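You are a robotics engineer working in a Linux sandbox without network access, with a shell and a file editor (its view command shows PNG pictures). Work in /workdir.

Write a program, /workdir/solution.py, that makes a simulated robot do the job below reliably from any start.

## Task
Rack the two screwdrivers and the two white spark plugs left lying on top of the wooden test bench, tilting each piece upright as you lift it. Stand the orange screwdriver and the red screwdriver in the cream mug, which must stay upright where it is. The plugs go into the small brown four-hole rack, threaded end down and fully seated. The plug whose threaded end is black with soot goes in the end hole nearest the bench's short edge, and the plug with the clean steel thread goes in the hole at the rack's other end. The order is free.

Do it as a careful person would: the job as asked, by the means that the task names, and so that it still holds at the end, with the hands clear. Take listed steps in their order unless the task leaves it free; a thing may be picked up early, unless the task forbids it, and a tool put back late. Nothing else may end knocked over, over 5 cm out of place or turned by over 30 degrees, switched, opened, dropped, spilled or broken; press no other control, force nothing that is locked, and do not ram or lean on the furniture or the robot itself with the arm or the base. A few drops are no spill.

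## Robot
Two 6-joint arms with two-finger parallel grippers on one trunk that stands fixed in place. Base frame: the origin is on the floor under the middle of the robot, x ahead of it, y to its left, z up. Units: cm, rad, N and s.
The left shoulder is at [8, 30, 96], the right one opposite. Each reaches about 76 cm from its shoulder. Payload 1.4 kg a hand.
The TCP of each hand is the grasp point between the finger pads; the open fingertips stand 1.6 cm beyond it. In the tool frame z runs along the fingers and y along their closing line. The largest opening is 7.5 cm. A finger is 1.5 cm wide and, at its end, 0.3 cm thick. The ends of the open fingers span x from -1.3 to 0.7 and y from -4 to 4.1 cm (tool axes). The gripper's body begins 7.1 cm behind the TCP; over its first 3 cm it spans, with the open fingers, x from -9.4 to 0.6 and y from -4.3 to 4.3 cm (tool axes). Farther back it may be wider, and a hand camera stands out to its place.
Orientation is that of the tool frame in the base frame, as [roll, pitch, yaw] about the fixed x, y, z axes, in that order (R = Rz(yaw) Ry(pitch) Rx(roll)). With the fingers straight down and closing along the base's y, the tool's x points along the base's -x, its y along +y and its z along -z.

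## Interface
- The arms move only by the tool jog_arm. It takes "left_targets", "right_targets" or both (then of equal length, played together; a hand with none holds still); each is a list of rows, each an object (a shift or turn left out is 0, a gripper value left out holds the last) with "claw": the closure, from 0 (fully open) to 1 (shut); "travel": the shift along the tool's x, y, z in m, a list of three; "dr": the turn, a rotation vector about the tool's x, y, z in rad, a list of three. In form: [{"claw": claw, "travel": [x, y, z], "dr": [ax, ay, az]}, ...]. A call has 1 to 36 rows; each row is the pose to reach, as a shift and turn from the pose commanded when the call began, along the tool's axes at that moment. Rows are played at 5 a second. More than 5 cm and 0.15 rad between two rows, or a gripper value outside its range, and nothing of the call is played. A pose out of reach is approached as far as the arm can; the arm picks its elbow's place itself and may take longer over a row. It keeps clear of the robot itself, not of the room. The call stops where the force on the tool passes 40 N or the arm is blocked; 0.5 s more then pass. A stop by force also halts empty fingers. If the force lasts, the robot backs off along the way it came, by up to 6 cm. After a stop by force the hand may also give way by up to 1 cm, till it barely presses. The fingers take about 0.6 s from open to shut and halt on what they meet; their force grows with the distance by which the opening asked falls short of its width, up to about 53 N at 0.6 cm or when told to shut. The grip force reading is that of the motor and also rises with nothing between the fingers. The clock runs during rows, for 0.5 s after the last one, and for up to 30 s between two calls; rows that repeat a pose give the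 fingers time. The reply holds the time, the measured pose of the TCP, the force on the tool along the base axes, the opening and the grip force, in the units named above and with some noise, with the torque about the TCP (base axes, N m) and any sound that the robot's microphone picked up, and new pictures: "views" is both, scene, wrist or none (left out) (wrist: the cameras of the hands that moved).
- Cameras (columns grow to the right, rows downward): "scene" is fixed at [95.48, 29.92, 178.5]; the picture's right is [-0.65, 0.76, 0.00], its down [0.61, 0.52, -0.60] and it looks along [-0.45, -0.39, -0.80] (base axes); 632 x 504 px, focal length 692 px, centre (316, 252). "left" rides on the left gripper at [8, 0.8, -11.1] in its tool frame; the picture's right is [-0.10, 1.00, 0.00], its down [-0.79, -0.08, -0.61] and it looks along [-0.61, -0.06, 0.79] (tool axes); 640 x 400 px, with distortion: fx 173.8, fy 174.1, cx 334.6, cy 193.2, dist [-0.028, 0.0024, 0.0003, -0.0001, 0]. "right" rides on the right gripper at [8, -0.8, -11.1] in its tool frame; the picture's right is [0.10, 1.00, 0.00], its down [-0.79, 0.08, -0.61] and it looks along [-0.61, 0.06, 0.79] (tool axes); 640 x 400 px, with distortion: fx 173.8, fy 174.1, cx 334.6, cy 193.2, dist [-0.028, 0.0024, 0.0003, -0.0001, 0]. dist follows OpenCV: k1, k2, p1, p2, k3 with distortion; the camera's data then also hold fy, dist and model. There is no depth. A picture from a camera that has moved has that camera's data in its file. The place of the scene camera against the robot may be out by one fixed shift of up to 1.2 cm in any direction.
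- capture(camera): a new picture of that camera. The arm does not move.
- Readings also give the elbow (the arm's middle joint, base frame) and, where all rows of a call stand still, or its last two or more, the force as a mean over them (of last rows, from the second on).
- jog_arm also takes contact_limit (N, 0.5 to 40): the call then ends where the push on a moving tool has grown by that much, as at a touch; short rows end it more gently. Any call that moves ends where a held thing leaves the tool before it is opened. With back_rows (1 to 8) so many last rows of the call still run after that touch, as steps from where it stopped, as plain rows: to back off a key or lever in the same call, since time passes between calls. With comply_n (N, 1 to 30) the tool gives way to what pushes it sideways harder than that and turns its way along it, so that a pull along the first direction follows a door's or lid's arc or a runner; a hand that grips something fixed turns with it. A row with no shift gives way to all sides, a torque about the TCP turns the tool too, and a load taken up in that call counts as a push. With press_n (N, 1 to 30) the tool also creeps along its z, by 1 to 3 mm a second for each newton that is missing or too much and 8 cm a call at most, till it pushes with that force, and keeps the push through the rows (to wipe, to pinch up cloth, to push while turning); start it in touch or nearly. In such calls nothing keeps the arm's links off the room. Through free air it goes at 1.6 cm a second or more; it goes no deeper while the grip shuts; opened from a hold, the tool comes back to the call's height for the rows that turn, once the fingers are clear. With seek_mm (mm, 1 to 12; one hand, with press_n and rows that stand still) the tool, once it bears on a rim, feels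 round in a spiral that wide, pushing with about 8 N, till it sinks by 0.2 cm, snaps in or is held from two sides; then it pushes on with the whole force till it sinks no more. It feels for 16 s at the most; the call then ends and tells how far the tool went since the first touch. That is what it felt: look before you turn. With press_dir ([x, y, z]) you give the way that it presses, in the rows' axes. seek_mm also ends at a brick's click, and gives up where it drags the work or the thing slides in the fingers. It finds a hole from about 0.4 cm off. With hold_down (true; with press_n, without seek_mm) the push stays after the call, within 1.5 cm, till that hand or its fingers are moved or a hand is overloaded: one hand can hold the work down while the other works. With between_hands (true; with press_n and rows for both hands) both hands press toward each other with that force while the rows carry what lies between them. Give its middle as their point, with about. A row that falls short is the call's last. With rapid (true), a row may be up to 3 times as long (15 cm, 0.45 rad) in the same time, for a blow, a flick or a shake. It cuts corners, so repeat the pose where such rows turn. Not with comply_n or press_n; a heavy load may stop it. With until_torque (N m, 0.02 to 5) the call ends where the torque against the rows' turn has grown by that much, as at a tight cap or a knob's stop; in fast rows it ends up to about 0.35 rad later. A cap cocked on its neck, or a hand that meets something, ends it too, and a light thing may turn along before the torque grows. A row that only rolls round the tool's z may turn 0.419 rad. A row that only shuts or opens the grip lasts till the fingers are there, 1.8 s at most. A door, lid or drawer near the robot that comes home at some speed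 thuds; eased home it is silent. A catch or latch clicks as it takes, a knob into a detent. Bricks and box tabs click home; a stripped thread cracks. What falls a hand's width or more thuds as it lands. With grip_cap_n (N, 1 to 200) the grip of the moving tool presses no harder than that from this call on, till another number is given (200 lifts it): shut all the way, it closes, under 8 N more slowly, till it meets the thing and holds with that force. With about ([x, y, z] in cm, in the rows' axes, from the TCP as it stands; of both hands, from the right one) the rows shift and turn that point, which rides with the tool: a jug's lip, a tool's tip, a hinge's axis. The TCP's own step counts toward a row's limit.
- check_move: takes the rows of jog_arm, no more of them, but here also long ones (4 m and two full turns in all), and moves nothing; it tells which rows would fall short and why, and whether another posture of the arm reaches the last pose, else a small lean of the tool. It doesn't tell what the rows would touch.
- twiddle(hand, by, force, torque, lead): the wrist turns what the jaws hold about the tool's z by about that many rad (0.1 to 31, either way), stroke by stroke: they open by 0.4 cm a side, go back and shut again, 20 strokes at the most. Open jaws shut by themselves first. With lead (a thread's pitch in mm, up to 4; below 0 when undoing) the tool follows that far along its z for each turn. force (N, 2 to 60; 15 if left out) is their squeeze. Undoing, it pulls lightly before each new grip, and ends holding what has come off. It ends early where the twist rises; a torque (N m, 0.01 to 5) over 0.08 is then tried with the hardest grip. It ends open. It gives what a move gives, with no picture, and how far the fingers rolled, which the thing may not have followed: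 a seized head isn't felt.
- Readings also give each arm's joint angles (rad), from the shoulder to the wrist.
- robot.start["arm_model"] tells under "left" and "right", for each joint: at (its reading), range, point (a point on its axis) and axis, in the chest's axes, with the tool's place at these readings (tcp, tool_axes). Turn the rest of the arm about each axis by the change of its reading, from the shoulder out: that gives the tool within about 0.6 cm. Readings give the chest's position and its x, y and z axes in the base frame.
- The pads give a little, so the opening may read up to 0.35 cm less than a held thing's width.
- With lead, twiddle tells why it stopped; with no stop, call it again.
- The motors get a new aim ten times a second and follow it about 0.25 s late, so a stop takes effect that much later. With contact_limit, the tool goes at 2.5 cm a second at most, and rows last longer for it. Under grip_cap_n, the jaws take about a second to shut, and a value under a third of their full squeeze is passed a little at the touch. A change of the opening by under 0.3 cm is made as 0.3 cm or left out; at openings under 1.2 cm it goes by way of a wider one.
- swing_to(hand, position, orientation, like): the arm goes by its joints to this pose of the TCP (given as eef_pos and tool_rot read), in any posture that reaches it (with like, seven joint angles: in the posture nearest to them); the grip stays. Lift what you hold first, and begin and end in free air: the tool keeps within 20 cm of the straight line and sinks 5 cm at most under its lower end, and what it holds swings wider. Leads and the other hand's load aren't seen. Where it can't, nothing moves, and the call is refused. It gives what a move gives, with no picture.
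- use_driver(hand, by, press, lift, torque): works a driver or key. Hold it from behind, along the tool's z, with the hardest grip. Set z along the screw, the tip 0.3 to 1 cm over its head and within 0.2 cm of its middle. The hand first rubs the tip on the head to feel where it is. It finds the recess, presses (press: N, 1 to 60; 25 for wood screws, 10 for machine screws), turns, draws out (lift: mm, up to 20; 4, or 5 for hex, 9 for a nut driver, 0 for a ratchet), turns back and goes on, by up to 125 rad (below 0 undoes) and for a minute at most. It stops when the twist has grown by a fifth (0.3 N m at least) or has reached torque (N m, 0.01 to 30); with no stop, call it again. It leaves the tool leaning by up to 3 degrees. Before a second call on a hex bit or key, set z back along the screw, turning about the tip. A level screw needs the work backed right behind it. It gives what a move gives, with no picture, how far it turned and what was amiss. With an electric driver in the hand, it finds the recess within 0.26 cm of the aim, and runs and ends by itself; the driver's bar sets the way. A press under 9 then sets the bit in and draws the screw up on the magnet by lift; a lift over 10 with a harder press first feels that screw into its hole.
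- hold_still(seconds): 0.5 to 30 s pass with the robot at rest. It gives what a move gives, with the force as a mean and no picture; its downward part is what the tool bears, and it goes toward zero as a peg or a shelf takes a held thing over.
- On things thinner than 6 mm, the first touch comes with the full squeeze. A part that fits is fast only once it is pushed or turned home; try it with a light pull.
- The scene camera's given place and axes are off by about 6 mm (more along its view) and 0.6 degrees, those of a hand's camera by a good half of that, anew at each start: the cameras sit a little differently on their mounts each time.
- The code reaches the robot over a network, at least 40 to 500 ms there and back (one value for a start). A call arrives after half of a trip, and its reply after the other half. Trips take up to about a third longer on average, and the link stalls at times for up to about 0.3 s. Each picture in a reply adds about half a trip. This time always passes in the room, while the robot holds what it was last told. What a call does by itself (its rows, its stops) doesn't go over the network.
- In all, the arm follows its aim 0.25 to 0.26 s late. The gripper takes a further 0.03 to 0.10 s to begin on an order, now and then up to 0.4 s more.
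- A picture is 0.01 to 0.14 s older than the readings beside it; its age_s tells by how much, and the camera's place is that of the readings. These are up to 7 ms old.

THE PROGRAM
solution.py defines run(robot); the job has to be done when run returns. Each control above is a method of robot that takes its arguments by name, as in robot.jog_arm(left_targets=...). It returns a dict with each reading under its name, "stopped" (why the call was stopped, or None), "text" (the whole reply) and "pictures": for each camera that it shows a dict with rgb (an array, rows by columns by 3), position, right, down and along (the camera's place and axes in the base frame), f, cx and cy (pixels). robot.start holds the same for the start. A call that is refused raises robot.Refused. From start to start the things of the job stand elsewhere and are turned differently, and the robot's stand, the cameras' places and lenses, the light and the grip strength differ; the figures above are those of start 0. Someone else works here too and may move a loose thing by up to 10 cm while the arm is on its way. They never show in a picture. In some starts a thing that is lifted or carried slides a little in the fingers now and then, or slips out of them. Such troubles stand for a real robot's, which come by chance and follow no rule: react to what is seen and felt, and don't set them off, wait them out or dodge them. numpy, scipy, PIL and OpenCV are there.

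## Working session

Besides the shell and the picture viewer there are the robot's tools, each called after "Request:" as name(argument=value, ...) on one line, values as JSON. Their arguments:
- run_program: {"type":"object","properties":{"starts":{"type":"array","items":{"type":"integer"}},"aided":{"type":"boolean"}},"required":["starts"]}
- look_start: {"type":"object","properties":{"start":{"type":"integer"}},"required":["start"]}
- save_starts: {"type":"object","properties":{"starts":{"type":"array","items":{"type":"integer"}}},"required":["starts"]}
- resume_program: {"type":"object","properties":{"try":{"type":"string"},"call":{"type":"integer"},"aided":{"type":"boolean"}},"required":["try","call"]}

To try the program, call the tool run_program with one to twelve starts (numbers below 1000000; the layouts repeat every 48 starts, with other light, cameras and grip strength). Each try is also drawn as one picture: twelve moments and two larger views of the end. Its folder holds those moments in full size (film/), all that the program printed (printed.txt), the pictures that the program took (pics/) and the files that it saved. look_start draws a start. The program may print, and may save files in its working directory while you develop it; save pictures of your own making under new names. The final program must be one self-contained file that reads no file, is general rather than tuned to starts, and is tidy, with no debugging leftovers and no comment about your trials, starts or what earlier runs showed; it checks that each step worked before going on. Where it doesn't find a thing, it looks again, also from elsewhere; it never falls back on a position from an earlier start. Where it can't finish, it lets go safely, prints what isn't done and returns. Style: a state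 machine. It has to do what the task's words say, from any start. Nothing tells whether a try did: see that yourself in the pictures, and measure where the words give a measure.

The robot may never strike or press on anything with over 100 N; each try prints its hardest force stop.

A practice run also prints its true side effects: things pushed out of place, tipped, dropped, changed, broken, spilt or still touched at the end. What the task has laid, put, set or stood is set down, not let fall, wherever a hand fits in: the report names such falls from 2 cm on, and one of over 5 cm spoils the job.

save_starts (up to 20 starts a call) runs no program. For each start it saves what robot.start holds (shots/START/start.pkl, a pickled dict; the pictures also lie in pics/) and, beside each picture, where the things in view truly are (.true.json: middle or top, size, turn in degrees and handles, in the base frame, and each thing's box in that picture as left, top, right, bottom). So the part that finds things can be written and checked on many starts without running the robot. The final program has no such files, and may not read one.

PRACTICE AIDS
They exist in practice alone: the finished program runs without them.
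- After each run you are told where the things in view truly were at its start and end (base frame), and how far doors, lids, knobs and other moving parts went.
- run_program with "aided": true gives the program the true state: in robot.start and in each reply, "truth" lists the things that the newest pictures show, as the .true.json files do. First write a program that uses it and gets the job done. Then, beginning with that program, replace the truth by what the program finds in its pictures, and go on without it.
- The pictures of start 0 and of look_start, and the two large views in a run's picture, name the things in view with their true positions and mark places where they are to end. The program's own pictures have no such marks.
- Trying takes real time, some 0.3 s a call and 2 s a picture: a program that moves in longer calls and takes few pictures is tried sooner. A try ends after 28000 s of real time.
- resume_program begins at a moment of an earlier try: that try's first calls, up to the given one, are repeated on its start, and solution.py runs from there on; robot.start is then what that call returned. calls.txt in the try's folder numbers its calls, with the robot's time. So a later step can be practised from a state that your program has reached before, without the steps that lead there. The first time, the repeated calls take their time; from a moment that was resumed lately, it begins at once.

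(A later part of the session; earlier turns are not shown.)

```bash
cd /workdir/dev; cat src/1_geometry.py src/5_arm.py src/6_bench.py
```

```text
"""Stand two screwdrivers in the mug and seat two spark plugs in their rack.

The joint readings are some degrees off, so the hand cameras first find their true pose against the
bench's wood grain, and a filter learns each arm's errors from that. Every piece is then looked at,
gripped, tilted upright and lowered into its place. A piece that no hand can both pick up and stand
up with one grip is first laid down where one can. Lengths are in cm, angles in rad, and poses are
4 x 4 matrices in the base frame.
"""
import copy
import itertools
from dataclasses import dataclass
from enum import Enum

import cv2
import numpy as np
from scipy.spatial.transform import Rotation

UP = np.array([0.0, 0.0, 1.0])
BENCH = 86.0
SIDES = ("right", "left")
NOTHING = np.zeros((0, 4))  # Solid things are lists of spheres: x, y, z and radius.


# ----------------------------------------------------------------------------------------------
# Geometry
# ----------------------------------------------------------------------------------------------

def length(v):
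    return np.linalg.norm(v, axis=-1)


def unit(v):
    return v / np.maximum(length(v), 1e-9)[..., None]


def dot(a, b):
    return (a * b).sum(-1)


def level(angle):
    """The horizontal unit vector with that heading."""
    return np.stack([np.cos(angle), np.sin(angle), np.zeros(np.shape(angle))], -1)


def heading(v):
    return np.arctan2(v[..., 1], v[..., 0])


def skew(v):
    return np.cross(np.eye(3), v)


def spin(axis, angle):
    """Rotation matrices about one coordinate axis."""
    i, j = (axis + 1) % 3, (axis + 2) % 3
    matrix = np.zeros(np.shape(angle) + (3, 3))
    matrix[..., axis, axis] = 1
    matrix[..., i, i] = matrix[..., j, j] = np.cos(angle)
    matrix[..., j, i] = np.sin(angle)
    matrix[..., i, j] = -np.sin(angle)
    return matrix


def turn_of(rotvec):
    return Rotation.from_rotvec(rotvec).as_matrix()


def rotvec_of(matrix):
    return Rotation.from_matrix(matrix).as_rotvec()


def pose_of(rotation, origin):
    pose = np.zeros(np.broadcast_shapes(np.shape(rotation)[:-2], np.shape(origin)[:-1]) + (4, 4))
    pose[..., :3, :3], pose[..., :3, 3], pose[..., 3, 3] = rotation, origin, 1
    return pose


def frame(origin, z, x):
    """The pose with this z axis whose x axis is as near to x as can be."""
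    z = unit(z)
    x = unit(x - z * dot(x, z)[..., None])
    return pose_of(np.stack(np.broadcast_arrays(x, np.cross(z, x), z), -1), origin)


def shifted(pose, shift):
    return pose_of(pose[..., :3, :3], pose[..., :3, 3] + shift)


def carry(pose, points):
    """Points given in a pose's frame, in the frame around it."""
    return points @ np.swapaxes(pose[..., :3, :3], -1, -2) + pose[..., None, :3, 3]


def combinations(*choices):
    """One flat array for each list of choices, together holding every combination."""
    return [grid.ravel() for grid in np.meshgrid(*choices, indexing="ij")]


def climb(score, start, spread, rounds=10, count=120):
    """Maximise a batched score by drawing ever closer around the best draws."""
    rng = np.random.default_rng(0)
    best, root = np.array(start, float), np.diag(np.array(spread, float))
    for _ in range(rounds):
        draws = best + rng.normal(size=(count, len(best))) @ root.T
        draws[0] = best
        elite = draws[np.argsort(-score(draws))[:count // 8]]
        scatter = (elite - best).T @ (elite - best) / len(elite)
        root = np.linalg.cholesky(0.8 * scatter + 0.15 * root @ root.T)
        best = elite.mean(0)
    return best, float(score(best[None])[0])


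# ----------------------------------------------------------------------------------------------
# Arm kinematics
# ----------------------------------------------------------------------------------------------

MIRROR = {"right": 1, "left": -1}
ARM_BASE = {"right": np.array([6.0, -30.0, 96.0]), "left": np.array([6.0, 30.0, 96.0])}
SHOULDER, UPPER_ARM, FOREARM, ELBOW_BEND, WRIST_LINK = 2.0, 26.4, 25.224, 0.2402, 7.4
WRIST_TO_TCP = np.array([4.4, 0.0, 16.64])
JOINT_LOW = np.array([-2.583, -1.536, 0.035, -1.536, 0.035, -2.059])
JOINT_HIGH = np.array([3.019, 2.059, 3.054, 1.536, 3.107, 2.059])
FULL_OPENING, REACH = 7.5, 78.5


def chain(side, q):
    """The tool pose for joint angles, with a point on each joint's axis and its direction."""
    m = MIRROR[side]
    q = np.moveaxis(np.asarray(q, float), -1, 0)
    swivel = spin(2, m * q[0])
    shoulder = ARM_BASE[side] + SHOULDER * swivel[..., 0]
    elbow = shoulder + UPPER_ARM * (swivel @ spin(1, q[1]))[..., 2]
    knuckle = elbow + FOREARM * (swivel @ spin(1, q[1] + q[2] - ELBOW_BEND))[..., 2]
    link = swivel @ spin(1, q[1] + q[2] + q[3])
    wrist = knuckle + WRIST_LINK * link[..., 2]
    tool = link @ spin(0, m * (q[4] - np.pi / 2)) @ spin(2, m * q[5])
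    base = np.broadcast_to(ARM_BASE[side], wrist.shape)
    pitch = swivel[..., 1]
    points = np.stack([base, shoulder, elbow, knuckle, wrist, wrist], -2)
    axes = np.stack([m * swivel[..., 2], pitch, pitch, pitch, m * link[..., 0], m * tool[..., 2]], -2)
    return pose_of(tool, wrist + tool @ WRIST_TO_TCP), points, axes


def solve(side, pose):
    """Elbow-up joint angles for tool poses; out of reach, the elbow comes out straight."""
    m = MIRROR[side]
    wrist = pose[..., :3, 3] - pose[..., :3, :3] @ WRIST_TO_TCP - ARM_BASE[side]
    swivel = heading(wrist)
    tool = spin(2, -swivel) @ pose[..., :3, :3]
    pitch = (np.arctan2(tool[..., 0, 2], tool[..., 2, 2]) + np.pi / 4) % (2 * np.pi) - np.pi / 4
    hand = spin(1, -pitch) @ tool
    out = length(wrist[..., :2]) - SHOULDER - WRIST_LINK * np.sin(pitch)
    rise = wrist[..., 2] - WRIST_LINK * np.cos(pitch)
    span = (out ** 2 + rise ** 2 - UPPER_ARM ** 2 - FOREARM ** 2) / (2 * UPPER_ARM * FOREARM)
    fold = np.arccos(np.clip(span, -1, 1))
    shoulder = np.arctan2(out, rise) - np.arctan2(FOREARM * np.sin(fold), UPPER_ARM + FOREARM * np.cos(fold))
    elbow = fold + ELBOW_BEND
    swing = np.pi / 2 - m * np.arcsin(np.clip(tool[..., 1, 2], -1, 1))
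    roll = m * np.arctan2(-hand[..., 0, 1], hand[..., 0, 0])
    return np.stack([m * swivel, shoulder, elbow, pitch - shoulder - elbow, swing, roll], -1)


def joint_margin(q):
    """How far the joints are from their stops and the elbow from being straight."""
    stops = np.minimum(q - JOINT_LOW, JOINT_HIGH - q).min(-1)
    return np.minimum(stops, 0.5 * (q[..., 2] - ELBOW_BEND - 0.16))


def folded(q, least):
    """A posture with the wrist drawn in until the elbow is bent at least that much."""
    return q + max(least - q[2], 0.0) * np.array([0.0, -0.49, 1.0, -0.51, 0.0, 0.0])


def joint_load(side, q):
    """The weight's torque on each joint, as a share of the most that joint bears."""
    tool, points, axes = chain(side, q)
    hand = carry(tool, np.array([[-4.2, 0.0, -9.0]]))
    masses = np.concatenate([points[..., 2:5, :], hand], -2)
    weights = np.array([1.05, 0.85, 0.4, 0.7]) * (np.arange(4) >= np.arange(6)[:, None] - 2)
    moment = weights @ masses - weights.sum(1)[:, None] * points
    return dot(axes, np.cross(moment, -UP)) / np.array([1.0, 100.0, 60.0, 15.0, 10.0, 10.0])



# ----------------------------------------------------------------------------------------------
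# Moving an arm
# ----------------------------------------------------------------------------------------------

PARKED = np.array([-0.45, -0.3, 1.8, 1.2, np.pi / 2, 0.0])
# How far the command has to lead each joint against its friction, and how far it gives per N cm.
FRICTION = np.array([0.0035, 0.014, 0.005, 0.006, 0.005, 0.0045])
GIVE = np.array([1.3, 1.3, 1.5, 10.0, 10.0, 10.0]) * 1e-4
ROWS_PER_CALL, TURN_PER_ROW = 24, 0.12
LEAST_ELBOW = 0.52  # A straighter elbow makes the force reading unreliable.


class Stopped(Exception):
    """A move ended before it was through."""


class Arm:
    """One arm: its readings, what it was last told, and moves that allow for the joints' friction."""

    def __init__(self, robot, side):
        self.robot, self.side = robot, side
        self.read(robot.start)
        self.aim, self.opening, self.weight = self.q, FULL_OPENING, 0.0
        self.friction, self.bias = FRICTION, np.zeros(6)

    def read(self, reply):
        self.q = np.delete(np.array(reply[self.side + "_joint angles"], float), 2)
        self.width = reply[self.side + "_grip_width"]

    def jog(self, rows, **options):
        reply = self.robot.jog_arm(**{self.side + "_targets": rows}, **options)
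        self.read(reply)
        if reply["stopped"] or any("out of reach" in key for key in reply):
            self.aim = self.q
            raise Stopped(reply["stopped"] or "out of reach")
        return reply

    def pictures(self, views):
        """Pictures with the arm at rest."""
        reply = self.jog([{"travel": [0.0, 0.0, 0.0]}], views=views)
        return [Camera(name, picture) for name, picture in reply["pictures"].items()]

    def set_opening(self, *openings):
        self.opening = openings[-1]
        self.jog([{"claw": float(1 - opening / FULL_OPENING)} for opening in openings + 2 * openings[-1:]])

    def swing(self, q):
        """Go straight to a posture through free air, which also makes the command known again."""
        tool = chain(self.side, q)[0]
        self.read(self.robot.swing_to(
            hand=self.side, position=tool[:3, 3].tolist(), like=np.insert(q, 2, 0.0).tolist(),
            orientation=Rotation.from_matrix(tool[:3, :3]).as_euler("xyz").tolist()))
        self.aim, self.bias = q, np.zeros(6)

    def command_for(self, q, drive):
        """The command that brings the readings to q; drive tells which way each joint comes."""
        tool, points, axes = chain(self.side, q)
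        lever = dot(axes, np.cross(tool[:3, 3] - points, -UP))
        return q + drive * self.friction + self.bias - self.weight * lever * GIVE

    def between(self, start, end, pace):
        """Joint angles for the rows from one command to another, with pace cm a row at most."""
        tools = chain(self.side, np.linspace(start, end, 11))[0]
        travel = length(np.diff(tools[:, :3, 3], axis=0)).max()
        turn = length(rotvec_of(tools[1:, :3, :3] @ np.swapaxes(tools[:-1, :3, :3], 1, 2))).max()
        return list(np.linspace(start, end, 1 + int(np.ceil(10 * max(travel / pace, turn / TURN_PER_ROW) - 0.05)))[1:])

    def follow(self, corners, pace=4.0, free=True):
        """Take the readings through these joint angles; in free air, learn the friction from it."""
        aims, q = [self.aim], self.q
        drive = np.zeros(6)
        for corner in corners:
            corner = folded(corner, LEAST_ELBOW)
            if np.abs(corner - q).max() > 1e-4:
                drive = np.clip((corner - q) / 0.003, -1, 1)
                aims += self.between(aims[-1], self.command_for(q, drive), 4.0)
                aims += self.between(aims[-1], self.command_for(corner, drive), pace)
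                q = corner
        for first in range(1, len(aims), ROWS_PER_CALL):
            batch = np.array(aims[first:first + ROWS_PER_CALL])
            steps = np.linalg.inv(chain(self.side, self.aim)[0]) @ chain(self.side, batch)[0]
            rows = [{"travel": (step[:3, 3] / 100).tolist(), "dr": rotvec_of(step[:3, :3]).tolist()} for step in steps]
            self.jog(rows + rows[-1:])
            self.aim = batch[-1]
        if free:
            short = (q - self.q) * (np.abs(drive) == 1)
            self.bias = np.clip(self.bias + 0.35 * short, -0.02, 0.02)
            self.friction = np.clip(self.friction + 0.12 * short * drive, 0.4 * FRICTION, 2 * FRICTION)

    def settle(self, q, point, tolerance):
        """Correct the arm until a point in the tool frame is where these readings would put it."""
        for _ in range(3):
            here, there = carry(chain(self.side, np.array([self.q, q]))[0], point[None])[:, 0]
            note("settle", there - here)  # dev
            if length(there - here) < tolerance:
                return
            self.follow([q], 1.0)

# ----------------------------------------------------------------------------------------------
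# Keeping track of the bench
# ----------------------------------------------------------------------------------------------

RACK_SEEN, MUG_SEEN = 0.4, 0.2
SOOT_SHADE = -0.68
MOST_TILT = np.radians(12)


def reversed_pose(kind, pose):
    """A lying piece's pose turned end for end about its coloured part."""
    return lying(kind, carry(pose, kind.middle * UP[None])[0], heading(pose[:3, 2]))


def apart(piece, one, other):
    """How far the ends of a piece are apart in two poses."""
    ends = piece.kind.body[[0, -1], :3]
    return length(carry(one, ends) - carry(other, ends)).max()


class Bench:
    """What the pictures have told of the rack, the mug and the pieces."""

    def __init__(self):
        self.rack = self.rim = self.held = None
        self.handle = 0.0
        self.pieces = [Piece("orange screwdriver", SCREWDRIVER, DRIVERS[ORANGE]),
                       Piece("red screwdriver", SCREWDRIVER, DRIVERS[RED]),
                       Piece("clean plug", SPARK_PLUG, PLUG, hole=3), Piece("sooty plug", SPARK_PLUG, PLUG, hole=0)]

    def room(self, bare=False):
        loose = [piece for piece in self.pieces if piece.pose is not None and piece is not self.held]
        return Room(self.rack, self.rim, self.handle, [] if bare else loose)

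    def cover(self, *looked_for):
        """Spheres over everything that stands on the bench or is held, but for these."""
        cover = {"hitch ball": beads([2.5, 5.0, 8.0], [2.2, 2.2, 2.9]) + np.r_[
            carry(self.rack, np.array([(*FIXTURES["hitch ball"][0], BENCH - SLEEVE_TOP)]))[0], 0],
            "rack": np.insert(carry(self.rack, HOLES) - 1.2 * UP, 3, 1.6, axis=1)}
        if self.rim is not None:
            lip = self.rim + 3.4 * level(np.arange(14) * np.pi / 7) - 0.5 * UP
            cover["mug"] = np.r_[beads([-3.4, -6.0, -8.0], [4.0, 4.0, 3.9]) + np.r_[self.rim, 0], np.insert(lip, 3, 1.1, axis=1),
                                 np.insert(handle_points(self.rim, self.handle), 3, 1.2, axis=1)]
        for piece in self.pieces:
            if piece.pose is not None and (piece.placed or piece is self.held):
                cover[piece.name] = piece.spheres(piece.pose)
        return np.concatenate([spheres for name, spheres in cover.items() if name not in looked_for])

    def hiding(self, views, *looked_for):
        return [view.behind(self.cover(*looked_for)) for view in views]

    def update(self, views, wanted):
        """Follow the mug, and the wanted pieces along with any that look the same."""
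        self.follow_mug(views)
        for shape in dict.fromkeys(piece.shape for piece in wanted):
            pieces = [piece for piece in self.pieces if piece.shape is shape and piece is not self.held]
            self.follow_pieces(self.hiding(views, *[piece.name for piece in pieces]), pieces)

    def find_rack(self, views):
        """The rack is screwed down, so it is measured once; all four holes have to show."""
        guesses = [search_rack(view) for view in views[:3]]
        guesses += [shifted(guesses[0], step * HOLE_PITCH * guesses[0][:3, 0]) for step in (-1, 1)]
        fits = [fit_rack(views, guess) for guess in guesses]
        rack, quality = max(fits, key=lambda found: found[1])
        note("rack", rack[:3, 3], [quality for _, quality in fits])  # dev
        if quality > RACK_SEEN:
            self.rack = rack

    def follow_mug(self, views):
        views = self.hiding(views, "mug")
        centres = GRID[::2, ::2].reshape(-1, 3) + MUG_HEIGHT * UP
        if self.rim is not None:
            centres = centres[length(centres - self.rim) < 13]
        empty = Room(self.rack, None, 0.0, [])
        foot = np.insert(centres - (MUG_HEIGHT - 1) * UP, 3, 2.5, axis=1)
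        centres = centres[(empty.clearance(foot[:, None]) > 0) & (empty.inside_edges(centres) > 0)]
        fits = [fit_mug(views, search_mug(view, centres)) for view in views[:3]]
        if self.rim is not None:
            rim, quality = fit_mug(views, self.rim, 0.3)
            fits.append((rim, quality + 0.1))
        rim, quality = max(fits, key=lambda found: found[1])
        note("mug", rim, [quality for _, quality in fits])  # dev
        if quality > MUG_SEEN:
            if self.rim is None or length(rim - self.rim) > 1.5:
                self.handle = handle_heading(views, rim)
                for piece in self.pieces:
                    if piece.placed and piece.hole is None:
                        piece.pose = shifted(piece.pose, rim - self.rim)
            self.rim = rim

    def spots(self, piece, view, height):
        """Free places at a height over the bench where the view shows a piece's colour."""
        empty = self.room(bare=True)
        spots = colour_spots(view, piece.shape.colour, BENCH + height, piece.kind.middle / 8)
        free = empty.clearance(np.insert(spots, 3, 0.0, axis=1)[:, None], ["rack"]) > -1.0
        return spots[free & (empty.inside_edges(spots) > -2)][:8]

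    def lying_guesses(self, piece, view):
        """A few poses in which a piece may lie on the bench, each also turned end for end."""
        kind, spots = piece.kind, self.spots(piece, view, piece.kind.rest)
        spot, turn, along = combinations(np.arange(len(spots)), np.radians(np.arange(0, 360, 10)),
                                         np.array([-0.15, 0.0, 0.15]) * kind.middle)
        poses = search(piece.shape, view, lying(kind, spots[spot] + along[:, None] * level(turn), turn), 3)
        return poses + [reversed_pose(kind, pose) for pose in poses]

    def seats(self):
        """A plug's pose in each of the rack's holes."""
        return frame(carry(self.rack, HOLES) - (SLEEVE_TOP - HOLE_FLOOR) * UP, UP, level(0.0))

    def standing_guesses(self, piece, view):
        """A few poses in which a plug may stand in the rack or on the bench, or a screwdriver lean in the mug."""
        if piece.hole is not None:
            feet = np.concatenate([self.spots(piece, view, height) - height * UP for height in (4.8, 5.6, 6.4)])
            feet = feet[self.room(bare=True).clearance(np.insert(feet, 3, 0.0, axis=1)[:, None]) > 0]
            return [*self.seats(), *search(piece.shape, view, frame(feet, UP, level(0.0)), 2)]
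        if self.rim is None:
            return []
        place, back, aside = combinations(np.radians(np.arange(0, 360, 15)), [1.2, 2.8], [-1.5, 0.0, 1.5])
        tip = (self.rim - (MUG_HEIGHT - MUG_FLOOR) * UP - back[:, None] * level(place)
               + aside[:, None] * level(place + np.pi / 2))
        return search(piece.shape, view, frame(tip, self.rim + 2.0 * level(place) - tip, level(place)), 2)

    def refine(self, piece, views, pose, slack=1.0):
        """Fit a piece that lies or stands; heights are only trusted to two or more views."""
        if is_lying(pose):
            pose, quality = fit(piece.shape, views, pose, piece.kind.middle, slack * np.array([0, 0.6, 0.7, 0.1, 0]))
            return pose, quality - 0.3 * ramp(self.room(bare=True).clearance(piece.spheres(pose)), -1.8, -2.6)
        if piece.hole is None:
            spread = slack * np.array([0.5, 0.5, 0.3 * (len(views) > 1), 0.1, 0.1])
            return fit(piece.shape, views, pose, piece.kind.middle, spread, in_sight=0.37)
        if pose[2, 3] < BENCH + 0.5:
            return fit(piece.shape, views, pose, 0.0, slack * np.array([0.6, 0.6, 0.0, 0.0, 0.0]))
        seat = min(self.seats(), key=lambda seat: apart(piece, seat, pose))
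        pose, quality = fit(piece.shape, views, seat, 1.4, (0.1, 0.1, 0.0, 0.2, 0.2))
        likely = 0.25 * ramp(quality, 0.5, 0.7) * (pose[2, 2] > np.cos(MOST_TILT))
        return pose, quality + likely if shows_insulator(views, pose) else 0.0

    def follow_pieces(self, views, pieces):
        """Find the pieces of one shape anew; one that no view can see is left where it was."""
        model, fits = pieces[0], []
        known = [piece.pose for piece in pieces if piece.pose is not None]
        for pose in known:
            pose, quality = self.refine(model, views, pose, 0.6)
            fits.append((pose, quality + 0.15 * (quality > model.kind.seen)))
        handled = any(piece.tries for piece in pieces)
        for view in views:
            for pose in (self.standing_guesses(model, view) if handled else []) + self.lying_guesses(model, view):
                if all(quality < 0.8 or apart(model, pose, fitted) > 2.0 for fitted, quality in fits):
                    fits.append(self.refine(model, views, pose))

        def overlaps(pose, others):
            """Whether every camera that sees this pose has one of the others in the same line of sight."""
            middle = carry(pose, model.kind.middle * UP[None])[0]
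            eyes = [view.camera.eye for view in [view for view in views if view.clear(middle)] or views]
            bodies = np.concatenate([NOTHING] + [model.spheres(other) + [0, 0, 0, 0.4] for other in others])
            return not any(unblocked(eye, 2 * middle - eye, bodies) for eye in eyes)

        found = []
        for pose, quality in sorted(fits, key=lambda found: -found[1]):
            if quality > model.kind.seen and not overlaps(pose, [other for other, _ in found]):
                found.append((pose, quality + 0.3 * overlaps(pose, known)))
        least = 0.0 if all(self.in_plain_sight(model, pose, views) for pose in known) else 0.8
        found = [pose for pose, quality in sorted(found, key=lambda found: -found[1]) if quality > least]
        note(model.shape.colour, [(np.round(pose[:3, 3], 1).tolist(), round(quality, 2)) for pose, quality in fits if quality > 0.4])  # dev
        self.assign(views, pieces, found[:len(pieces)])

    def assign(self, views, pieces, found):
        """Tell which piece is which, by the soot on the plugs' threads and by where each was."""
        shades = [self.shade(views, pose) if pieces[0].hole is not None else None for pose in found]
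        note("shades", shades) if pieces[0].hole is not None else 0  # dev

        def doubt(piece, index):
            if index >= len(found):
                return 0.0
            expected = self.seats()[piece.hole or 0] if piece.pose is None else piece.pose
            moved = min(apart(piece, expected, found[index]), 15.0)
            sootiness = 0.0 if shades[index] is None else SOOT_SHADE - shades[index]
            return moved / 40 + (sootiness if piece.hole else -sootiness)

        order = min(itertools.permutations(range(len(pieces))), key=lambda order: sum(map(doubt, pieces, order)))
        views = [view.behind(np.concatenate([NOTHING, *map(pieces[0].spheres, found)])) for view in views]
        for piece, index in zip(pieces, order):
            if index < len(found):
                piece.pose = found[index]
            elif piece.pose is not None and self.in_plain_sight(piece, piece.pose, views):
                piece.pose = None
            piece.placed = piece.pose is not None and not piece.in_the_way and self.is_home(piece)

    @staticmethod
    def in_plain_sight(piece, pose, views):
        return any(view.pixel_size(pose[:3, 3]) < 0.2 and piece.shape.visible(view, pose).sum() > 0.6 for view in views)

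    @staticmethod
    def shade(views, pose):
        """A plug's thread shade in the view that shows it largest, or None."""
        shades = [thread_shade(view, pose) for view in sorted(views, key=lambda view: view.pixel_size(pose[:3, 3]))]
        return next((shade for shade in shades if shade is not None), None)

    def is_home(self, piece):
        tip = piece.pose[:3, 3]
        if is_lying(piece.pose):
            return False
        if piece.hole is None:
            mouth = tip + piece.pose[:3, 2] * (self.rim[2] - tip[2]) / piece.pose[2, 2]
            return length(mouth - self.rim) < MUG_BORE and tip[2] < BENCH + MUG_FLOOR + 2.5
        seat = carry(self.rack, HOLES)[piece.hole]
        return length((tip - seat)[:2]) < SLEEVE_RADIUS and piece.pose[2, 2] > np.cos(MOST_TILT)
```

```bash
cd /workdir/dev; cat src/4_plan.py
```

```text
# ----------------------------------------------------------------------------------------------
# The pieces, the room around them, and planning
# ----------------------------------------------------------------------------------------------

@dataclass(eq=False)
class Kind:
    """How one sort of piece lies and can be gripped; places along it count from its tip."""
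    rest: float             # height of its axis when it lies on the bench
    middle: float           # middle of its coloured part
    body: np.ndarray        # spheres that cover it
    stand_spots: tuple      # where to grip it to stand it up
    stand_leans: tuple      # and how far the fingers then lean toward its tip, in degrees
    carry_spots: tuple      # where to grip it to lay it elsewhere
    openings: tuple         # finger openings to come down with, the roomier one first
    widths: tuple           # least and most that the opening reads with it in the grip
    weight: float           # in N
    slack: float            # a seeming slide in the fingers that is within the cameras' error
    seen: float             # the least quality of a fit that counts as seeing it


def beads(heights, radii):
    return np.c_[np.outer(heights, UP), radii]


SPARK_PLUG = Kind(1.04, 5.0, beads([0.5, 1.4, 2.4, 3.5, 4.8, 5.7, 6.6, 7.3, 8.1],
                                   [0.8, 0.8, 1.0, 1.25, 0.75, 0.7, 0.6, 0.55, 0.4]),
                  (5.7,), (26, 31, 36), (3.5,), (3.8, 3.0), (0.55, 2.7), 0.5, 0.35, 0.5)
SCREWDRIVER = Kind(1.3, 12.0, beads([0.3, 1.5, 2.7, 3.9, 5.1, 6.3, 8.2, 9.7, 11.2, 12.7, 14.2, 15.8],
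                                    [0.4] * 6 + [1.55] * 6),
                   (12.0, 13.5), (-8, 2, 12, 22, 32), (11.5,), (5.2, 4.3), (2.0, 3.4), 0.68, 1.0, 0.65)


@dataclass(eq=False)
class Piece:
    name: str
    kind: Kind
    shape: Shape
    hole: int = None        # a plug's hole in the rack
    pose: np.ndarray = None  # origin at the tip, z toward the other end; None while it is not found
    placed: bool = False
    in_the_way: bool = False
    tries: int = 0

    def spheres(self, pose):
        return moved_spheres(pose, self.kind.body)


def moved_spheres(pose, spheres):
    centres = carry(pose, spheres[..., :3])
    return np.concatenate([centres, np.broadcast_to(spheres[..., 3:], centres.shape[:-1] + (1,))], -1)


FINGER = np.array([(x, thickness / 2, z, thickness / 2) for z, belly, back, thickness, count in (
    (1.42, -0.75, 0.45, 0.36, 3), (0.7, -1.5, 0.4, 0.5, 4), (-0.3, -2.4, 0.35, 0.65, 4),
    (-1.6, -3.5, 0.15, 1.0, 4), (-3.2, -4.9, -0.2, 1.7, 4), (-5.2, -7.0, -0.6, 2.6, 4))
    for x in np.linspace(belly, back, count)])
PALM = np.array([(x, y, -8.6, 1.9) for x in (-8.0, -5.6, -3.2, -0.8) for y in (-3.0, 0.0, 3.0)]
                + [(-4.4, 0, -12.5, 3.2), (-4.4, 0, -16.6, 3.6), (2.0, 0, -13, 1.5), (5.0, 0, -13, 1.5),
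                   (8.7, 0, -12.0, 2.5)])
PAD = np.array([-0.3, 0.0, 1.0])


def finger_spheres(opening):
    one = FINGER + np.multiply.outer(opening, [0, 0.5, 0, 0])[..., None, :]
    return np.concatenate([one, one * [1, -1, 1, 1]], -2)


def arm_spheres(tool, points):
    """Spheres over the gripper's body, the camera and the forearm."""
    elbow, knuckle, wrist = (points[..., i, :] for i in (2, 3, 4))
    links = np.stack([elbow + share * (knuckle - elbow) for share in (0, 0.2, 0.4, 0.6, 0.8, 1)] + [wrist], -2)
    return np.concatenate([moved_spheres(tool, PALM), np.insert(links, 3, 3.8, axis=-1)], -2)


# What is fixed beside the rack, in the rack's frame: middle, half sizes, corner radius, height.
FIXTURES = {"plug tester": ((10.0, 34.0), (17.0, 15.0), 0.5, 12.0), "tester's jar": ((10.0, 34.0), (15.0, 11.0), 0.5, 22.0),
            "hitch ball": ((22.5, 11.0), (0.0, 0.0), 3.2, 11.0), "lamps": ((44.0, -1.0), (12.5, 1.0), 3.2, 4.5)}
BENCH_EDGES = np.array([(-14.0, -43.0), (60.0, 18.0)])


class Room:
    """What a hand and its load keep clear of; each obstacle is grown by the least gap it needs."""

    def __init__(self, rack, rim, handle, pieces):
        self.rack, self.pieces, self.blocks = rack, pieces, []
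        for name, (middle, half, radius, height) in FIXTURES.items():
            self.add(name, rack, middle, half, radius, BENCH + height, 0.8)
        self.add("rack", rack, (1.5 * HOLE_PITCH, 0), (11.7, 3.1), 0, HOLE_FLOOR, 0.4)
        self.add("rack", rack, (1.5 * HOLE_PITCH, 0), (1.5 * HOLE_PITCH, 0), SLEEVE_RADIUS, SLEEVE_TOP, 0.4)
        if rim is not None:
            mug = frame(rim, UP, level(handle))
            self.add("mug", mug, (0, 0), (0, 0), MUG_RADIUS, rim[2], 0.6)
            self.add("mug", mug, (5.3, 0), (1.3, 0), 1.1, rim[2] - 1.0, 0.6)

    def add(self, name, pose, middle, half, radius, top, gap):
        origin = pose[:2, 3] + pose[:2, :2] @ middle
        self.blocks.append((name, origin, pose[:2, :2], np.array(half), radius + gap, top + gap))

    def clearance(self, spheres, skip=()):
        """The smallest gap between each set of spheres and the obstacles, the bench top aside."""
        least = np.full(spheres.shape[:-1], 4.0)
        for name, origin, axes, half, radius, top in self.blocks:
            if name not in skip:
                near = spheres[..., 2] - spheres[..., 3] < top + 4
                close = spheres[near]
                aside = length(np.maximum(np.abs((close[:, :2] - origin) @ axes) - half, 0)) - radius
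                above = close[:, 2] - top
                gap = np.where((aside > 0) & (above > 0), np.hypot(aside, above), np.maximum(aside, above))
                least[near] = np.minimum(least[near], gap - close[:, 3])
        for piece in self.pieces:
            if piece.name not in skip:
                body = piece.spheres(piece.pose)
                near = length(spheres[..., :3] - body[:, :3].mean(0)) < 13 + spheres[..., 3]
                close = spheres[near]
                gap = (length(close[:, None, :3] - body[:, :3]) - body[:, 3]).min(-1) - close[:, 3]
                least[near] = np.minimum(least[near], gap - 0.5 if piece.placed else 1.5 * gap + 0.3)
        return least.min(-1)

    def inside_edges(self, points):
        """How far within the working part of the bench top these points are."""
        local = (points[..., :2] - self.rack[:2, 3]) @ self.rack[:2, :2]
        return np.minimum(local - BENCH_EDGES[0], BENCH_EDGES[1] - local).min(-1)


def penalty(value, least, ample):
    return np.where(value < least, np.inf, 6 * (1 - ramp(value, least, ample)) ** 2)


def lowest(spheres):
    return (spheres[..., 2] - spheres[..., 3]).min(-1)


def lying(kind, middle, turn):
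    """The pose of a piece on the bench with its coloured part here and its tip pointing that way."""
    tip = middle * [1, 1, 0] + (BENCH + kind.rest) * UP + kind.middle * level(turn)
    return frame(tip, -level(turn), -UP)


def is_lying(pose):
    return pose[2, 2] < 0.7


def rolled(pose, angle):
    return pose @ pose_of(spin(2, angle), np.zeros(3))


def grip_on(pose, spot, lean, flip, opening):
    """The tool pose that takes a piece along its x axis, and how far the fingertips pass its axis."""
    turn = frame(np.zeros(3), level(0 * lean) * np.cos(lean)[..., None] - UP * np.sin(lean)[..., None],
                 -flip[..., None] * UP)[..., :3, :3]
    tool = pose @ pose_of(turn, spot[..., None] * UP - turn @ PAD)
    fingers = moved_spheres(tool, finger_spheres(opening))
    inward = pose[..., :3, 0]
    passed = (dot(fingers[..., :3] - pose[..., None, :3, 3], inward[..., None, :]) + fingers[..., 3]).max(-1)
    deeper = np.minimum((lowest(fingers) - BENCH - 0.15) / np.maximum(-inward[..., 2], 1e-3), 1.15 - passed)
    return shifted(tool, deeper[..., None] * inward), passed + deeper


@dataclass
class Grasp:
    cost: float
    side: str
    on_piece: np.ndarray    # the tool's pose in the piece's frame
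    inward: np.ndarray      # the way the fingers come in, in the piece's frame
    lift: np.ndarray        # the move that takes the piece clear, in the piece's frame
    opening: float


@dataclass
class Setdown:
    cost: float
    pose: np.ndarray        # where the piece is let go
    back: np.ndarray        # from there to where it hovers first
    opening: float
    final: bool


HOVER = 4.5
RELAY_COST = 9.0


class Planner:
    """Chooses grips, places to let go and routes for one state of the room."""

    def __init__(self, calibration, room, rim):
        self.calibration, self.room, self.rim = calibration, room, rim

    def hand_clearance(self, side, q, opening, skip=()):
        tool, points, _ = self.calibration.chain(side, q)
        arm, fingers = arm_spheres(tool, points), moved_spheres(tool, finger_spheres(opening))
        gap = self.room.clearance(np.concatenate([arm, fingers], -2), skip)
        return np.minimum(gap, lowest(arm) - BENCH - 0.6)

    def reach_cost(self, side, tools, back, opening, skip=()):
        """The cost of tool poses that are come at from a hover; infinite where they cannot be."""
        cost = np.zeros(len(tools))
        back, opening = np.broadcast_to(back, (len(tools), 3)), np.broadcast_to(opening, len(tools))
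        for share in (1, 0):
            rough = solve(side, shifted(tools, share * back))
            cost[joint_margin(rough) < -0.06] = np.inf
        for share in (1, 0):
            ok = np.flatnonzero(np.isfinite(cost))
            q = self.calibration.joints(side, shifted(tools[ok], share * back[ok]))
            true = q + self.calibration.joint_error(side, q)
            cost[ok] += 0.6 * penalty(np.minimum(joint_margin(q), joint_margin(true) + 0.02), 0.04, 0.22)
            cost[ok] += 10 * ramp(q[:, 2], 0.75, 0.5) ** 2
            q, ok = q[np.isfinite(cost[ok])], ok[np.isfinite(cost[ok])]
            cost[ok] += penalty(self.hand_clearance(side, q, opening[ok], skip), 0, 1.3)
        return cost

    def pick_cost(self, piece, side, poses, spot, lean, flip, opening):
        tools, passed = grip_on(poses, spot, lean, flip, opening)
        cost = self.reach_cost(side, tools, -HOVER * poses[..., :3, 0], opening, [piece.name])
        return cost + penalty(passed, 0.2, 0.85), tools

    def seats(self, piece):
        """Ways for a plug to stand in its hole."""
        seat = carry(self.room.rack, HOLES)[piece.hole] * [1, 1, 0] + HOLE_FLOOR * UP
        poses = frame(seat, UP, level(np.radians(np.arange(0, 360, 4))))
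        return poses, np.tile((SLEEVE_TOP - HOLE_FLOOR + 1.5) * UP, (len(poses), 1)), np.zeros(len(poses))

    def stands(self, piece):
        """Ways for a screwdriver to stand in the mug; the first leans as it will rest, out of the second's way."""
        others = [other for other in self.room.pieces if other is not piece]
        place, lean, askew = combinations(np.radians(np.arange(0, 360, 15)), np.radians([9, 17, 25]),
                                          np.radians([-50, 0, 50]))
        toward = level(place + askew)
        axis = UP * np.cos(lean)[:, None] + toward * np.sin(lean)[:, None]
        mouth = self.rim + 1.5 * level(place)
        tip = mouth - axis * (MUG_HEIGHT - MUG_FLOOR - 0.3) / axis[:, 2:]
        back = mouth - tip + 1.5 * axis
        poses = frame(tip, axis, toward)
        gap = np.min([self.room.clearance(piece.spheres(shifted(poses, share * back)), ["mug", piece.name])
                      for share in (0, 0.25, 0.5, 0.75, 1)], 0)
        needed = np.array([*carry(self.room.rack, HOLES)[[0, 3]], *[o.pose[:3, 3] for o in others if not o.placed]])
        crowding = length((self.rim + 5.5 * toward[:, None] - needed)[..., :2]).min(1)
        cost = penalty(gap, -1.6, 0.2) + np.abs(askew) + 4 * ramp(crowding, 13, 5)
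        base = min(ARM_BASE.values(), key=lambda base: length(base - self.rim))
        if any(other.placed and other.hole is None for other in others):
            cost += 6 * (lean - lean.min())
        else:
            cost += 8 * (lean.max() - lean) + 12 * ramp(toward @ unit(base - self.rim), 0.0, 1.0) ** 2
        cost[length((tip - self.rim)[:, :2]) > MUG_BORE - 1.0] = np.inf
        cost[length(tip + back + piece.kind.middle * axis - base) > REACH] = np.inf
        best = np.argsort(cost)[:90]
        way, turn = combinations(best[np.isfinite(cost[best])], np.radians(np.arange(0, 360, 12)))
        return frame(tip[way], axis[way], level(turn)), back[way], cost[way]

    def final_setdown(self, piece, side, on_piece, ways=None):
        """The best way to put a piece that is held like this where it belongs."""
        poses, back, cost = ways or (self.stands(piece) if piece.hole is None else self.seats(piece))
        opening = piece.kind.openings[0]
        if not len(poses):
            return Setdown(np.inf, None, None, opening, True)
        cost = cost + self.reach_cost(side, poses @ on_piece, back, opening, [piece.name])
        best = np.argmin(cost)
        return Setdown(cost[best], poses[best], back[best], opening, True)

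    def final_grips(self, piece):
        """The grips from which a piece can be put in its place: side, spot, lean, flip and cost."""
        kind, grips = piece.kind, []
        ways = self.stands(piece) if piece.hole is None else self.seats(piece)
        flat = lying(kind, np.zeros(3), 0.0)
        for side, spot, lean, flip in itertools.product(SIDES, kind.stand_spots, np.radians(kind.stand_leans), (1, -1)):
            tool, _ = grip_on(flat, np.array(spot), np.array(lean), np.array(flip), kind.openings[0])
            cost = self.final_setdown(piece, side, np.linalg.inv(flat) @ tool, ways).cost
            if np.isfinite(cost):
                grips.append((side, spot, lean, flip, cost))
        return sorted(grips, key=lambda grip: grip[-1])

    def relays(self, piece, grips):
        """Free places to lay a piece, with the cost of the rest of its way from each."""
        kind = piece.kind
        x, y, turn = combinations(np.arange(38, 62, 2.5), np.arange(-42, 26, 2.5), np.radians(np.arange(0, 360, 15)))
        poses = lying(kind, np.c_[x, y, 0 * x], turn)
        body = piece.spheres(poses)
        inside = self.room.inside_edges(body[..., :3])
        cost = penalty(inside[:, kind.body[:, 3] > 0.5].min(1), 2.5, 6.0) + penalty(inside.min(1), -3.0, 1.0) / 3
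        cost += penalty(self.room.clearance(body, [piece.name]), 0.6, 2.5)
        poses, cost = poses[np.isfinite(cost)], cost[np.isfinite(cost)]
        onward = 40 + length(carry(poses, kind.middle * UP[None])[:, 0, :2] - [44, 0])
        for side, spot, lean, flip, last in [grip for side in SIDES for grip in [g for g in grips if g[0] == side][:4]]:
            pick, _ = self.pick_cost(piece, side, poses, np.array(spot), np.array(lean), np.array(flip), kind.openings[0])
            onward = np.minimum(onward, 1.5 * pick + last)
        best = np.argsort(cost + onward)[:250]
        return poses[best], (cost + onward)[best] + RELAY_COST

    def relay_setdown(self, piece, side, on_piece, relays):
        """The best way to lay down a piece that is held like this."""
        poses, cost = relays
        opening = piece.kind.openings[0]
        if not len(poses):
            return Setdown(np.inf, None, None, opening, False)
        way, roll = combinations(np.arange(len(poses)), np.radians([0, -20, 20]))
        poses, cost = rolled(poses[way], roll - heading(on_piece[:3, 2])), cost[way] + 5 * np.abs(roll)
        fingers = moved_spheres(poses @ on_piece, finger_spheres(opening))
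        drop = np.maximum(BENCH + 0.1 - lowest(fingers), 0.1)
        poses = shifted(poses, drop[:, None] * UP)
        cost = cost + penalty(-drop, -1.6, -0.2) + self.reach_cost(side, poses @ on_piece, HOVER * UP, opening, [piece.name])
        best = np.argmin(cost)
        return Setdown(cost[best], poses[best], HOVER * UP, opening, False)

    def grasps(self, piece, side, spots, leans, flips):
        """The best roll and opening for each of these grips on a piece where it is now."""
        rolls = np.radians([0, -8, 8, -16, 16, -24, 24, -34, 34] if is_lying(piece.pose) else np.arange(0, 360, 10))
        which, roll, opening = combinations(np.arange(len(spots)), rolls, piece.kind.openings)
        poses = rolled(piece.pose, roll)
        cost, tools = self.pick_cost(piece, side, poses, spots[which], leans[which], flips[which], opening)
        cost += opening < piece.kind.openings[0]
        if is_lying(piece.pose):
            lift = -HOVER * level(roll)
            cost += 5 * np.abs(roll)
        else:
            lip = SLEEVE_TOP if piece.hole is not None else BENCH + MUG_HEIGHT
            lift = np.tile(((lip - piece.pose[2, 3]) / piece.pose[2, 2] + 1.5) * UP, (len(roll), 1))
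            cost += self.reach_cost(side, tools, piece.pose[:3, :3] @ lift[0], opening, [piece.name])
        best = cost.reshape(len(spots), -1).argmin(1) + np.arange(len(spots)) * (len(cost) // len(spots))
        return [Grasp(cost[i], side, np.linalg.inv(piece.pose) @ tools[i], level(roll[i]), lift[i], opening[i])
                for i in best if np.isfinite(cost[i])]

    def grasp(self, piece):
        """The grasp that begins the cheapest way of a piece to its place; None if there is no way."""
        grips, options = self.final_grips(piece), []
        for side, spot, lean, flip, last in grips:
            for grasp in self.grasps(piece, side, np.array([spot]), np.array([lean]), np.array([flip])):
                grasp.cost += last
                options.append(grasp)
        if grips and min((grasp.cost for grasp in options), default=np.inf) > RELAY_COST + grips[0][-1]:
            relays = self.relays(piece, grips)
            carrying = combinations(piece.kind.carry_spots, np.radians([-36, -24, -12, 0, 12, 24, 36]), [1, -1])
            for side in SIDES:
                for grasp in self.grasps(piece, side, *carrying):
                    grasp.cost += self.relay_setdown(piece, side, grasp.on_piece, relays).cost
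                    options.append(grasp)
        return min((grasp for grasp in options if np.isfinite(grasp.cost)), key=lambda g: g.cost, default=None)

    def way_out(self, side, q, opening):
        """Joint angles along a short straight move that takes the open hand off what it let go."""
        tool = self.calibration.chain(side, q)[0]
        options = []
        for rising in (0.0, 0.3, 0.6, 1.0, 2.0):
            way = unit(rising * UP - tool[:3, 2])
            path = self.calibration.joints(side, shifted(tool, np.outer([1.5, 3.0, 4.5, 6.0], way)))
            room = np.minimum(self.hand_clearance(side, path, opening), 2).mean()
            options.append((room + 40 * min(joint_margin(path).min() - 0.03, 0) - 0.5 * abs(rising - 0.3), path))
        path = max(options, key=lambda option: option[0])[1]
        return np.clip(path, JOINT_LOW + 0.03, JOINT_HIGH - 0.03)

    def route(self, side, start, goal, opening, load=None, skip=()):
        """Joint angles along a clear way between two postures, lifted at the shoulder as far as needed."""
        def gaps(path):
            tool = self.calibration.chain(side, path)[0]
            ends = moved_spheres(tool, finger_spheres(opening) if load is None else np.r_[finger_spheres(opening), load])
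            return np.min([self.hand_clearance(side, path, opening, skip), self.room.clearance(ends, skip),
                           lowest(ends) - BENCH - 1.0], 0)

        first, last = gaps(np.array([start, goal]))
        options = []
        for before, after in sorted(itertools.product((0, 0.07, 0.15, 0.25, 0.4), repeat=2), key=sum):
            corners = [start, start - before * np.eye(6)[1], goal - after * np.eye(6)[1], goal]
            path = np.concatenate([np.linspace(a, b, 2 + int(np.abs(b - a).max() / 0.03))[1:]
                                   for a, b in zip(corners, corners[1:])])
            need = np.minimum.reduce([first + 6 * length(path - start), last + 6 * length(path - goal),
                                      np.full(len(path), 2.5)])
            options.append(((gaps(path) - need).min(), corners))
            if options[-1][0] > -0.3:
                break
        return max(options, key=lambda option: option[0])[1]
```

```bash
cd /workdir/runs/015_start32; ls; cat printed.txt | head -30; grep -E "^[0-9]+ (grasp|width|setdown|short|off|STATE (recover|search))" notes.txt | cut -c1-150
```

```text
calls.txt
film
film.png
log.pkl
notes.txt
pics
printed.txt
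snap
solution.py
the red screwdriver stopped 0.9 cm short
the red screwdriver stopped 0.9 cm short
the red screwdriver stopped 0.8 cm short
the red screwdriver stopped 1.0 cm short
the red screwdriver stopped 0.9 cm short
the red screwdriver stopped 0.8 cm short
the red screwdriver stopped 0.7 cm short
the red screwdriver stopped 0.7 cm short
the red screwdriver stopped 0.8 cm short
All four pieces are in place.
29 grasp orange screwdriver right 11.32 [0.81 0.   0.59] [-0.44  0.   10.67] 5.20
36 width 2.90
38 setdown False 11.32 [ 42.39 -20.41  87.4 ] [ 0.26 -0.97  0.  ]
40 off [ 0.21 -0.09  1.88]
42 off [-0.09 -0.02  0.08]
45 short [-0.08  0.09 -0.02]
52 grasp orange screwdriver right 2.32 [ 1.    0.   -0.03] [-0.48 -0.   13.24] 5.20
59 width 2.90
61 setdown True 2.31 [ 83.97 -26.21  87.3 ] [-0.21  0.37  0.91]
64 off [-0.39 -0.05  4.06]
68 off [ 0.   -0.06 -0.18]
71 short [-0.13  0.09 -0.15]
78 grasp clean plug right 1.58 [ 0.89  0.13 -0.44] [-1.17 -0.16  5.87] 3.80
86 width 1.14
88 setdown True 0.00 [65.02 -2.53 87.2 ] [0. 0. 1.]
91 off [ 0.03 -0.05  3.  ]
93 off [-0.05 -0.08 -0.16]
97 short [0.24 0.05 0.11]
104 grasp red screwdriver right 23.49 [ 0.81 -0.    0.59] [-0.44  0.   10.67] 5.20
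112 width 2.93
114 setdown False 23.57 [ 42.39 -43.59  87.4 ] [0.26 0.97 0.  ]
116 off [0.15 0.01 1.63]
118 off [-0.06  0.02 -0.09]
121 short [-0.01  0.09 -0.06]
128 grasp red screwdriver right 14.52 [ 1.   -0.   -0.03] [-0.48  0.   13.24] 5.20
136 width 2.90
138 setdown False 32.95 [ 53.61 -15.41  87.4 ] [-0.26 -0.97  0.  ]
141 off [ 0.08 -0.03  2.26]
143 off [ 0.07 -0.05  0.01]
147 short [0.02 0.04 0.03]
154 grasp red screwdriver right 14.45 [ 1.   -0.   -0.03] [-0.48  0.   13.24] 5.20
161 width 2.90
163 setdown False 23.42 [ 48.  -44.   87.4] [0. 1. 0.]
166 off [ 0.15 -0.04  1.73]
168 off [-0.    0.04  0.11]
171 short [-0.06 -0.09  0.03]
178 grasp red screwdriver right 14.32 [ 1.   -0.   -0.03] [-0.48  0.   13.24] 5.20
185 width 2.90
187 setdown False 23.35 [ 48.  -41.5  87.4] [0. 1. 0.]
189 off [0.16 0.13 1.87]
191 off [0.1  0.07 0.09]
194 short [ 0.   -0.01 -0.11]
201 grasp red screwdriver right 14.37 [ 1.   -0.   -0.03] [-0.48  0.   13.24] 5.20
210 width 2.90
212 setdown False 32.97 [ 53.61 -17.91  87.4 ] [-0.26 -0.97  0.  ]
215 off [ 0.04 -0.06  2.43]
217 off [-0.05 -0.12 -0.19]
220 short [-0.11 -0.02 -0.01]
227 grasp red screwdriver right 14.31 [ 1.    0.   -0.03] [-0.48  0.   13.24] 5.20
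234 width 2.90
236 setdown False 23.32 [ 53.61 -43.59  87.4 ] [-0.26  0.97  0.  ]
239 off [-0.05 -0.    1.83]
241 off [0.05 0.05 0.  ]
244 short [-0.15  0.01 -0.18]
251 grasp red screwdriver right 14.26 [ 1.    0.   -0.03] [-0.48  0.   13.24] 5.20
258 width 2.90
260 setdown True 14.75 [ 83.42 -21.96  87.3 ] [-0.11 -0.41  0.91]
263 off [-0.29  0.27  3.88]
265 off [0.03 0.18 0.09]
270 short [ 0.49 -0.55  0.9 ]
272 off [ 0.01  0.28 -0.82]
274 off [ 0.05 -0.01  0.04]
279 short [ 0.48 -0.63  0.87]
281 off [ 0.07  0.01 -0.14]
286 short [ 0.45 -0.53  0.82]
287 setdown False 32.81 [ 53.61 -15.41  87.4 ] [-0.26 -0.97  0.  ]
290 off [ 0.09 -0.11  2.43]
292 off [-0.03 -0.14 -0.27]
295 short [ 0.08  0.02 -0.  ]
302 grasp red screwdriver right 10.55 [ 1.   -0.   -0.03] [-0.48 -0.   13.24] 5.20
309 width 2.90
311 setdown True 11.19 [ 83.32 -21.96  87.3 ] [-0.11 -0.41  0.91]
314 off [-0.15  0.06  3.81]
316 off [-0.  -0.   0.3]
321 short [ 0.53 -0.38  1.04]
323 off [ 0.09 -0.08 -0.05]
328 short [ 0.42 -0.49  0.89]
330 off [-0.01 -0.04  0.01]
335 short [ 0.38 -0.58  0.76]
336 setdown False 19.47 [ 53.61 -41.09  87.4 ] [-0.26  0.97  0.  ]
339 off [-0.21 -0.    2.41]
342 off [-0.22 -0.06  0.02]
345 short [-0.03  0.11  0.08]
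352 grasp red screwdriver right 9.60 [ 1.    0.   -0.03] [-0.48  0.   13.24] 5.20
359 width 2.90
361 setdown True 9.98 [ 83.2  -21.92  87.3 ] [-0.11 -0.41  0.91]
364 off [-0.27  0.02  3.61]
367 off [-0.07  0.09 -0.4 ]
372 short [ 0.43 -0.6   0.73]
374 off [ 0.24  0.08 -0.62]
376 off [-0.12 -0.22 -0.43]
381 short [ 0.4  -0.52  0.7 ]
383 off [ 0.04  0.03 -0.5 ]
388 short [ 0.3  -0.52  0.76]
389 setdown False 18.14 [ 53.61 -15.41  87.4 ] [-0.26 -0.97  0.  ]
392 off [ 0.09 -0.14  2.24]
394 off [ 0.06 -0.09  0.01]
398 short [-0.01  0.04 -0.03]
405 grasp red screwdriver right 6.59 [ 1.    0.   -0.03] [-0.48  0.   13.24] 5.20
412 width 2.90
414 setdown True 6.86 [ 84.07 -23.56  87.3 ] [-0.17 -0.24  0.96]
417 off [-0.1  -0.28  3.78]
419 off [-0.11 -0.1  -0.15]
422 short [-0.13 -0.   -0.29]
429 grasp sooty plug right 0.00 [ 0.9   0.   -0.44] [-0.9   0.    5.87] 3.80
432 grasp sooty plug right 0.00 [ 0.9  -0.   -0.44] [-0.9   0.    5.87] 3.80
440 width 1.17
442 setdown True 0.00 [50.02 -2.59 87.2 ] [0. 0. 1.]
445 off [0.17 0.17 2.31]
447 off [-0.02  0.03 -0.05]
450 short [0.01 0.04 0.12]
```

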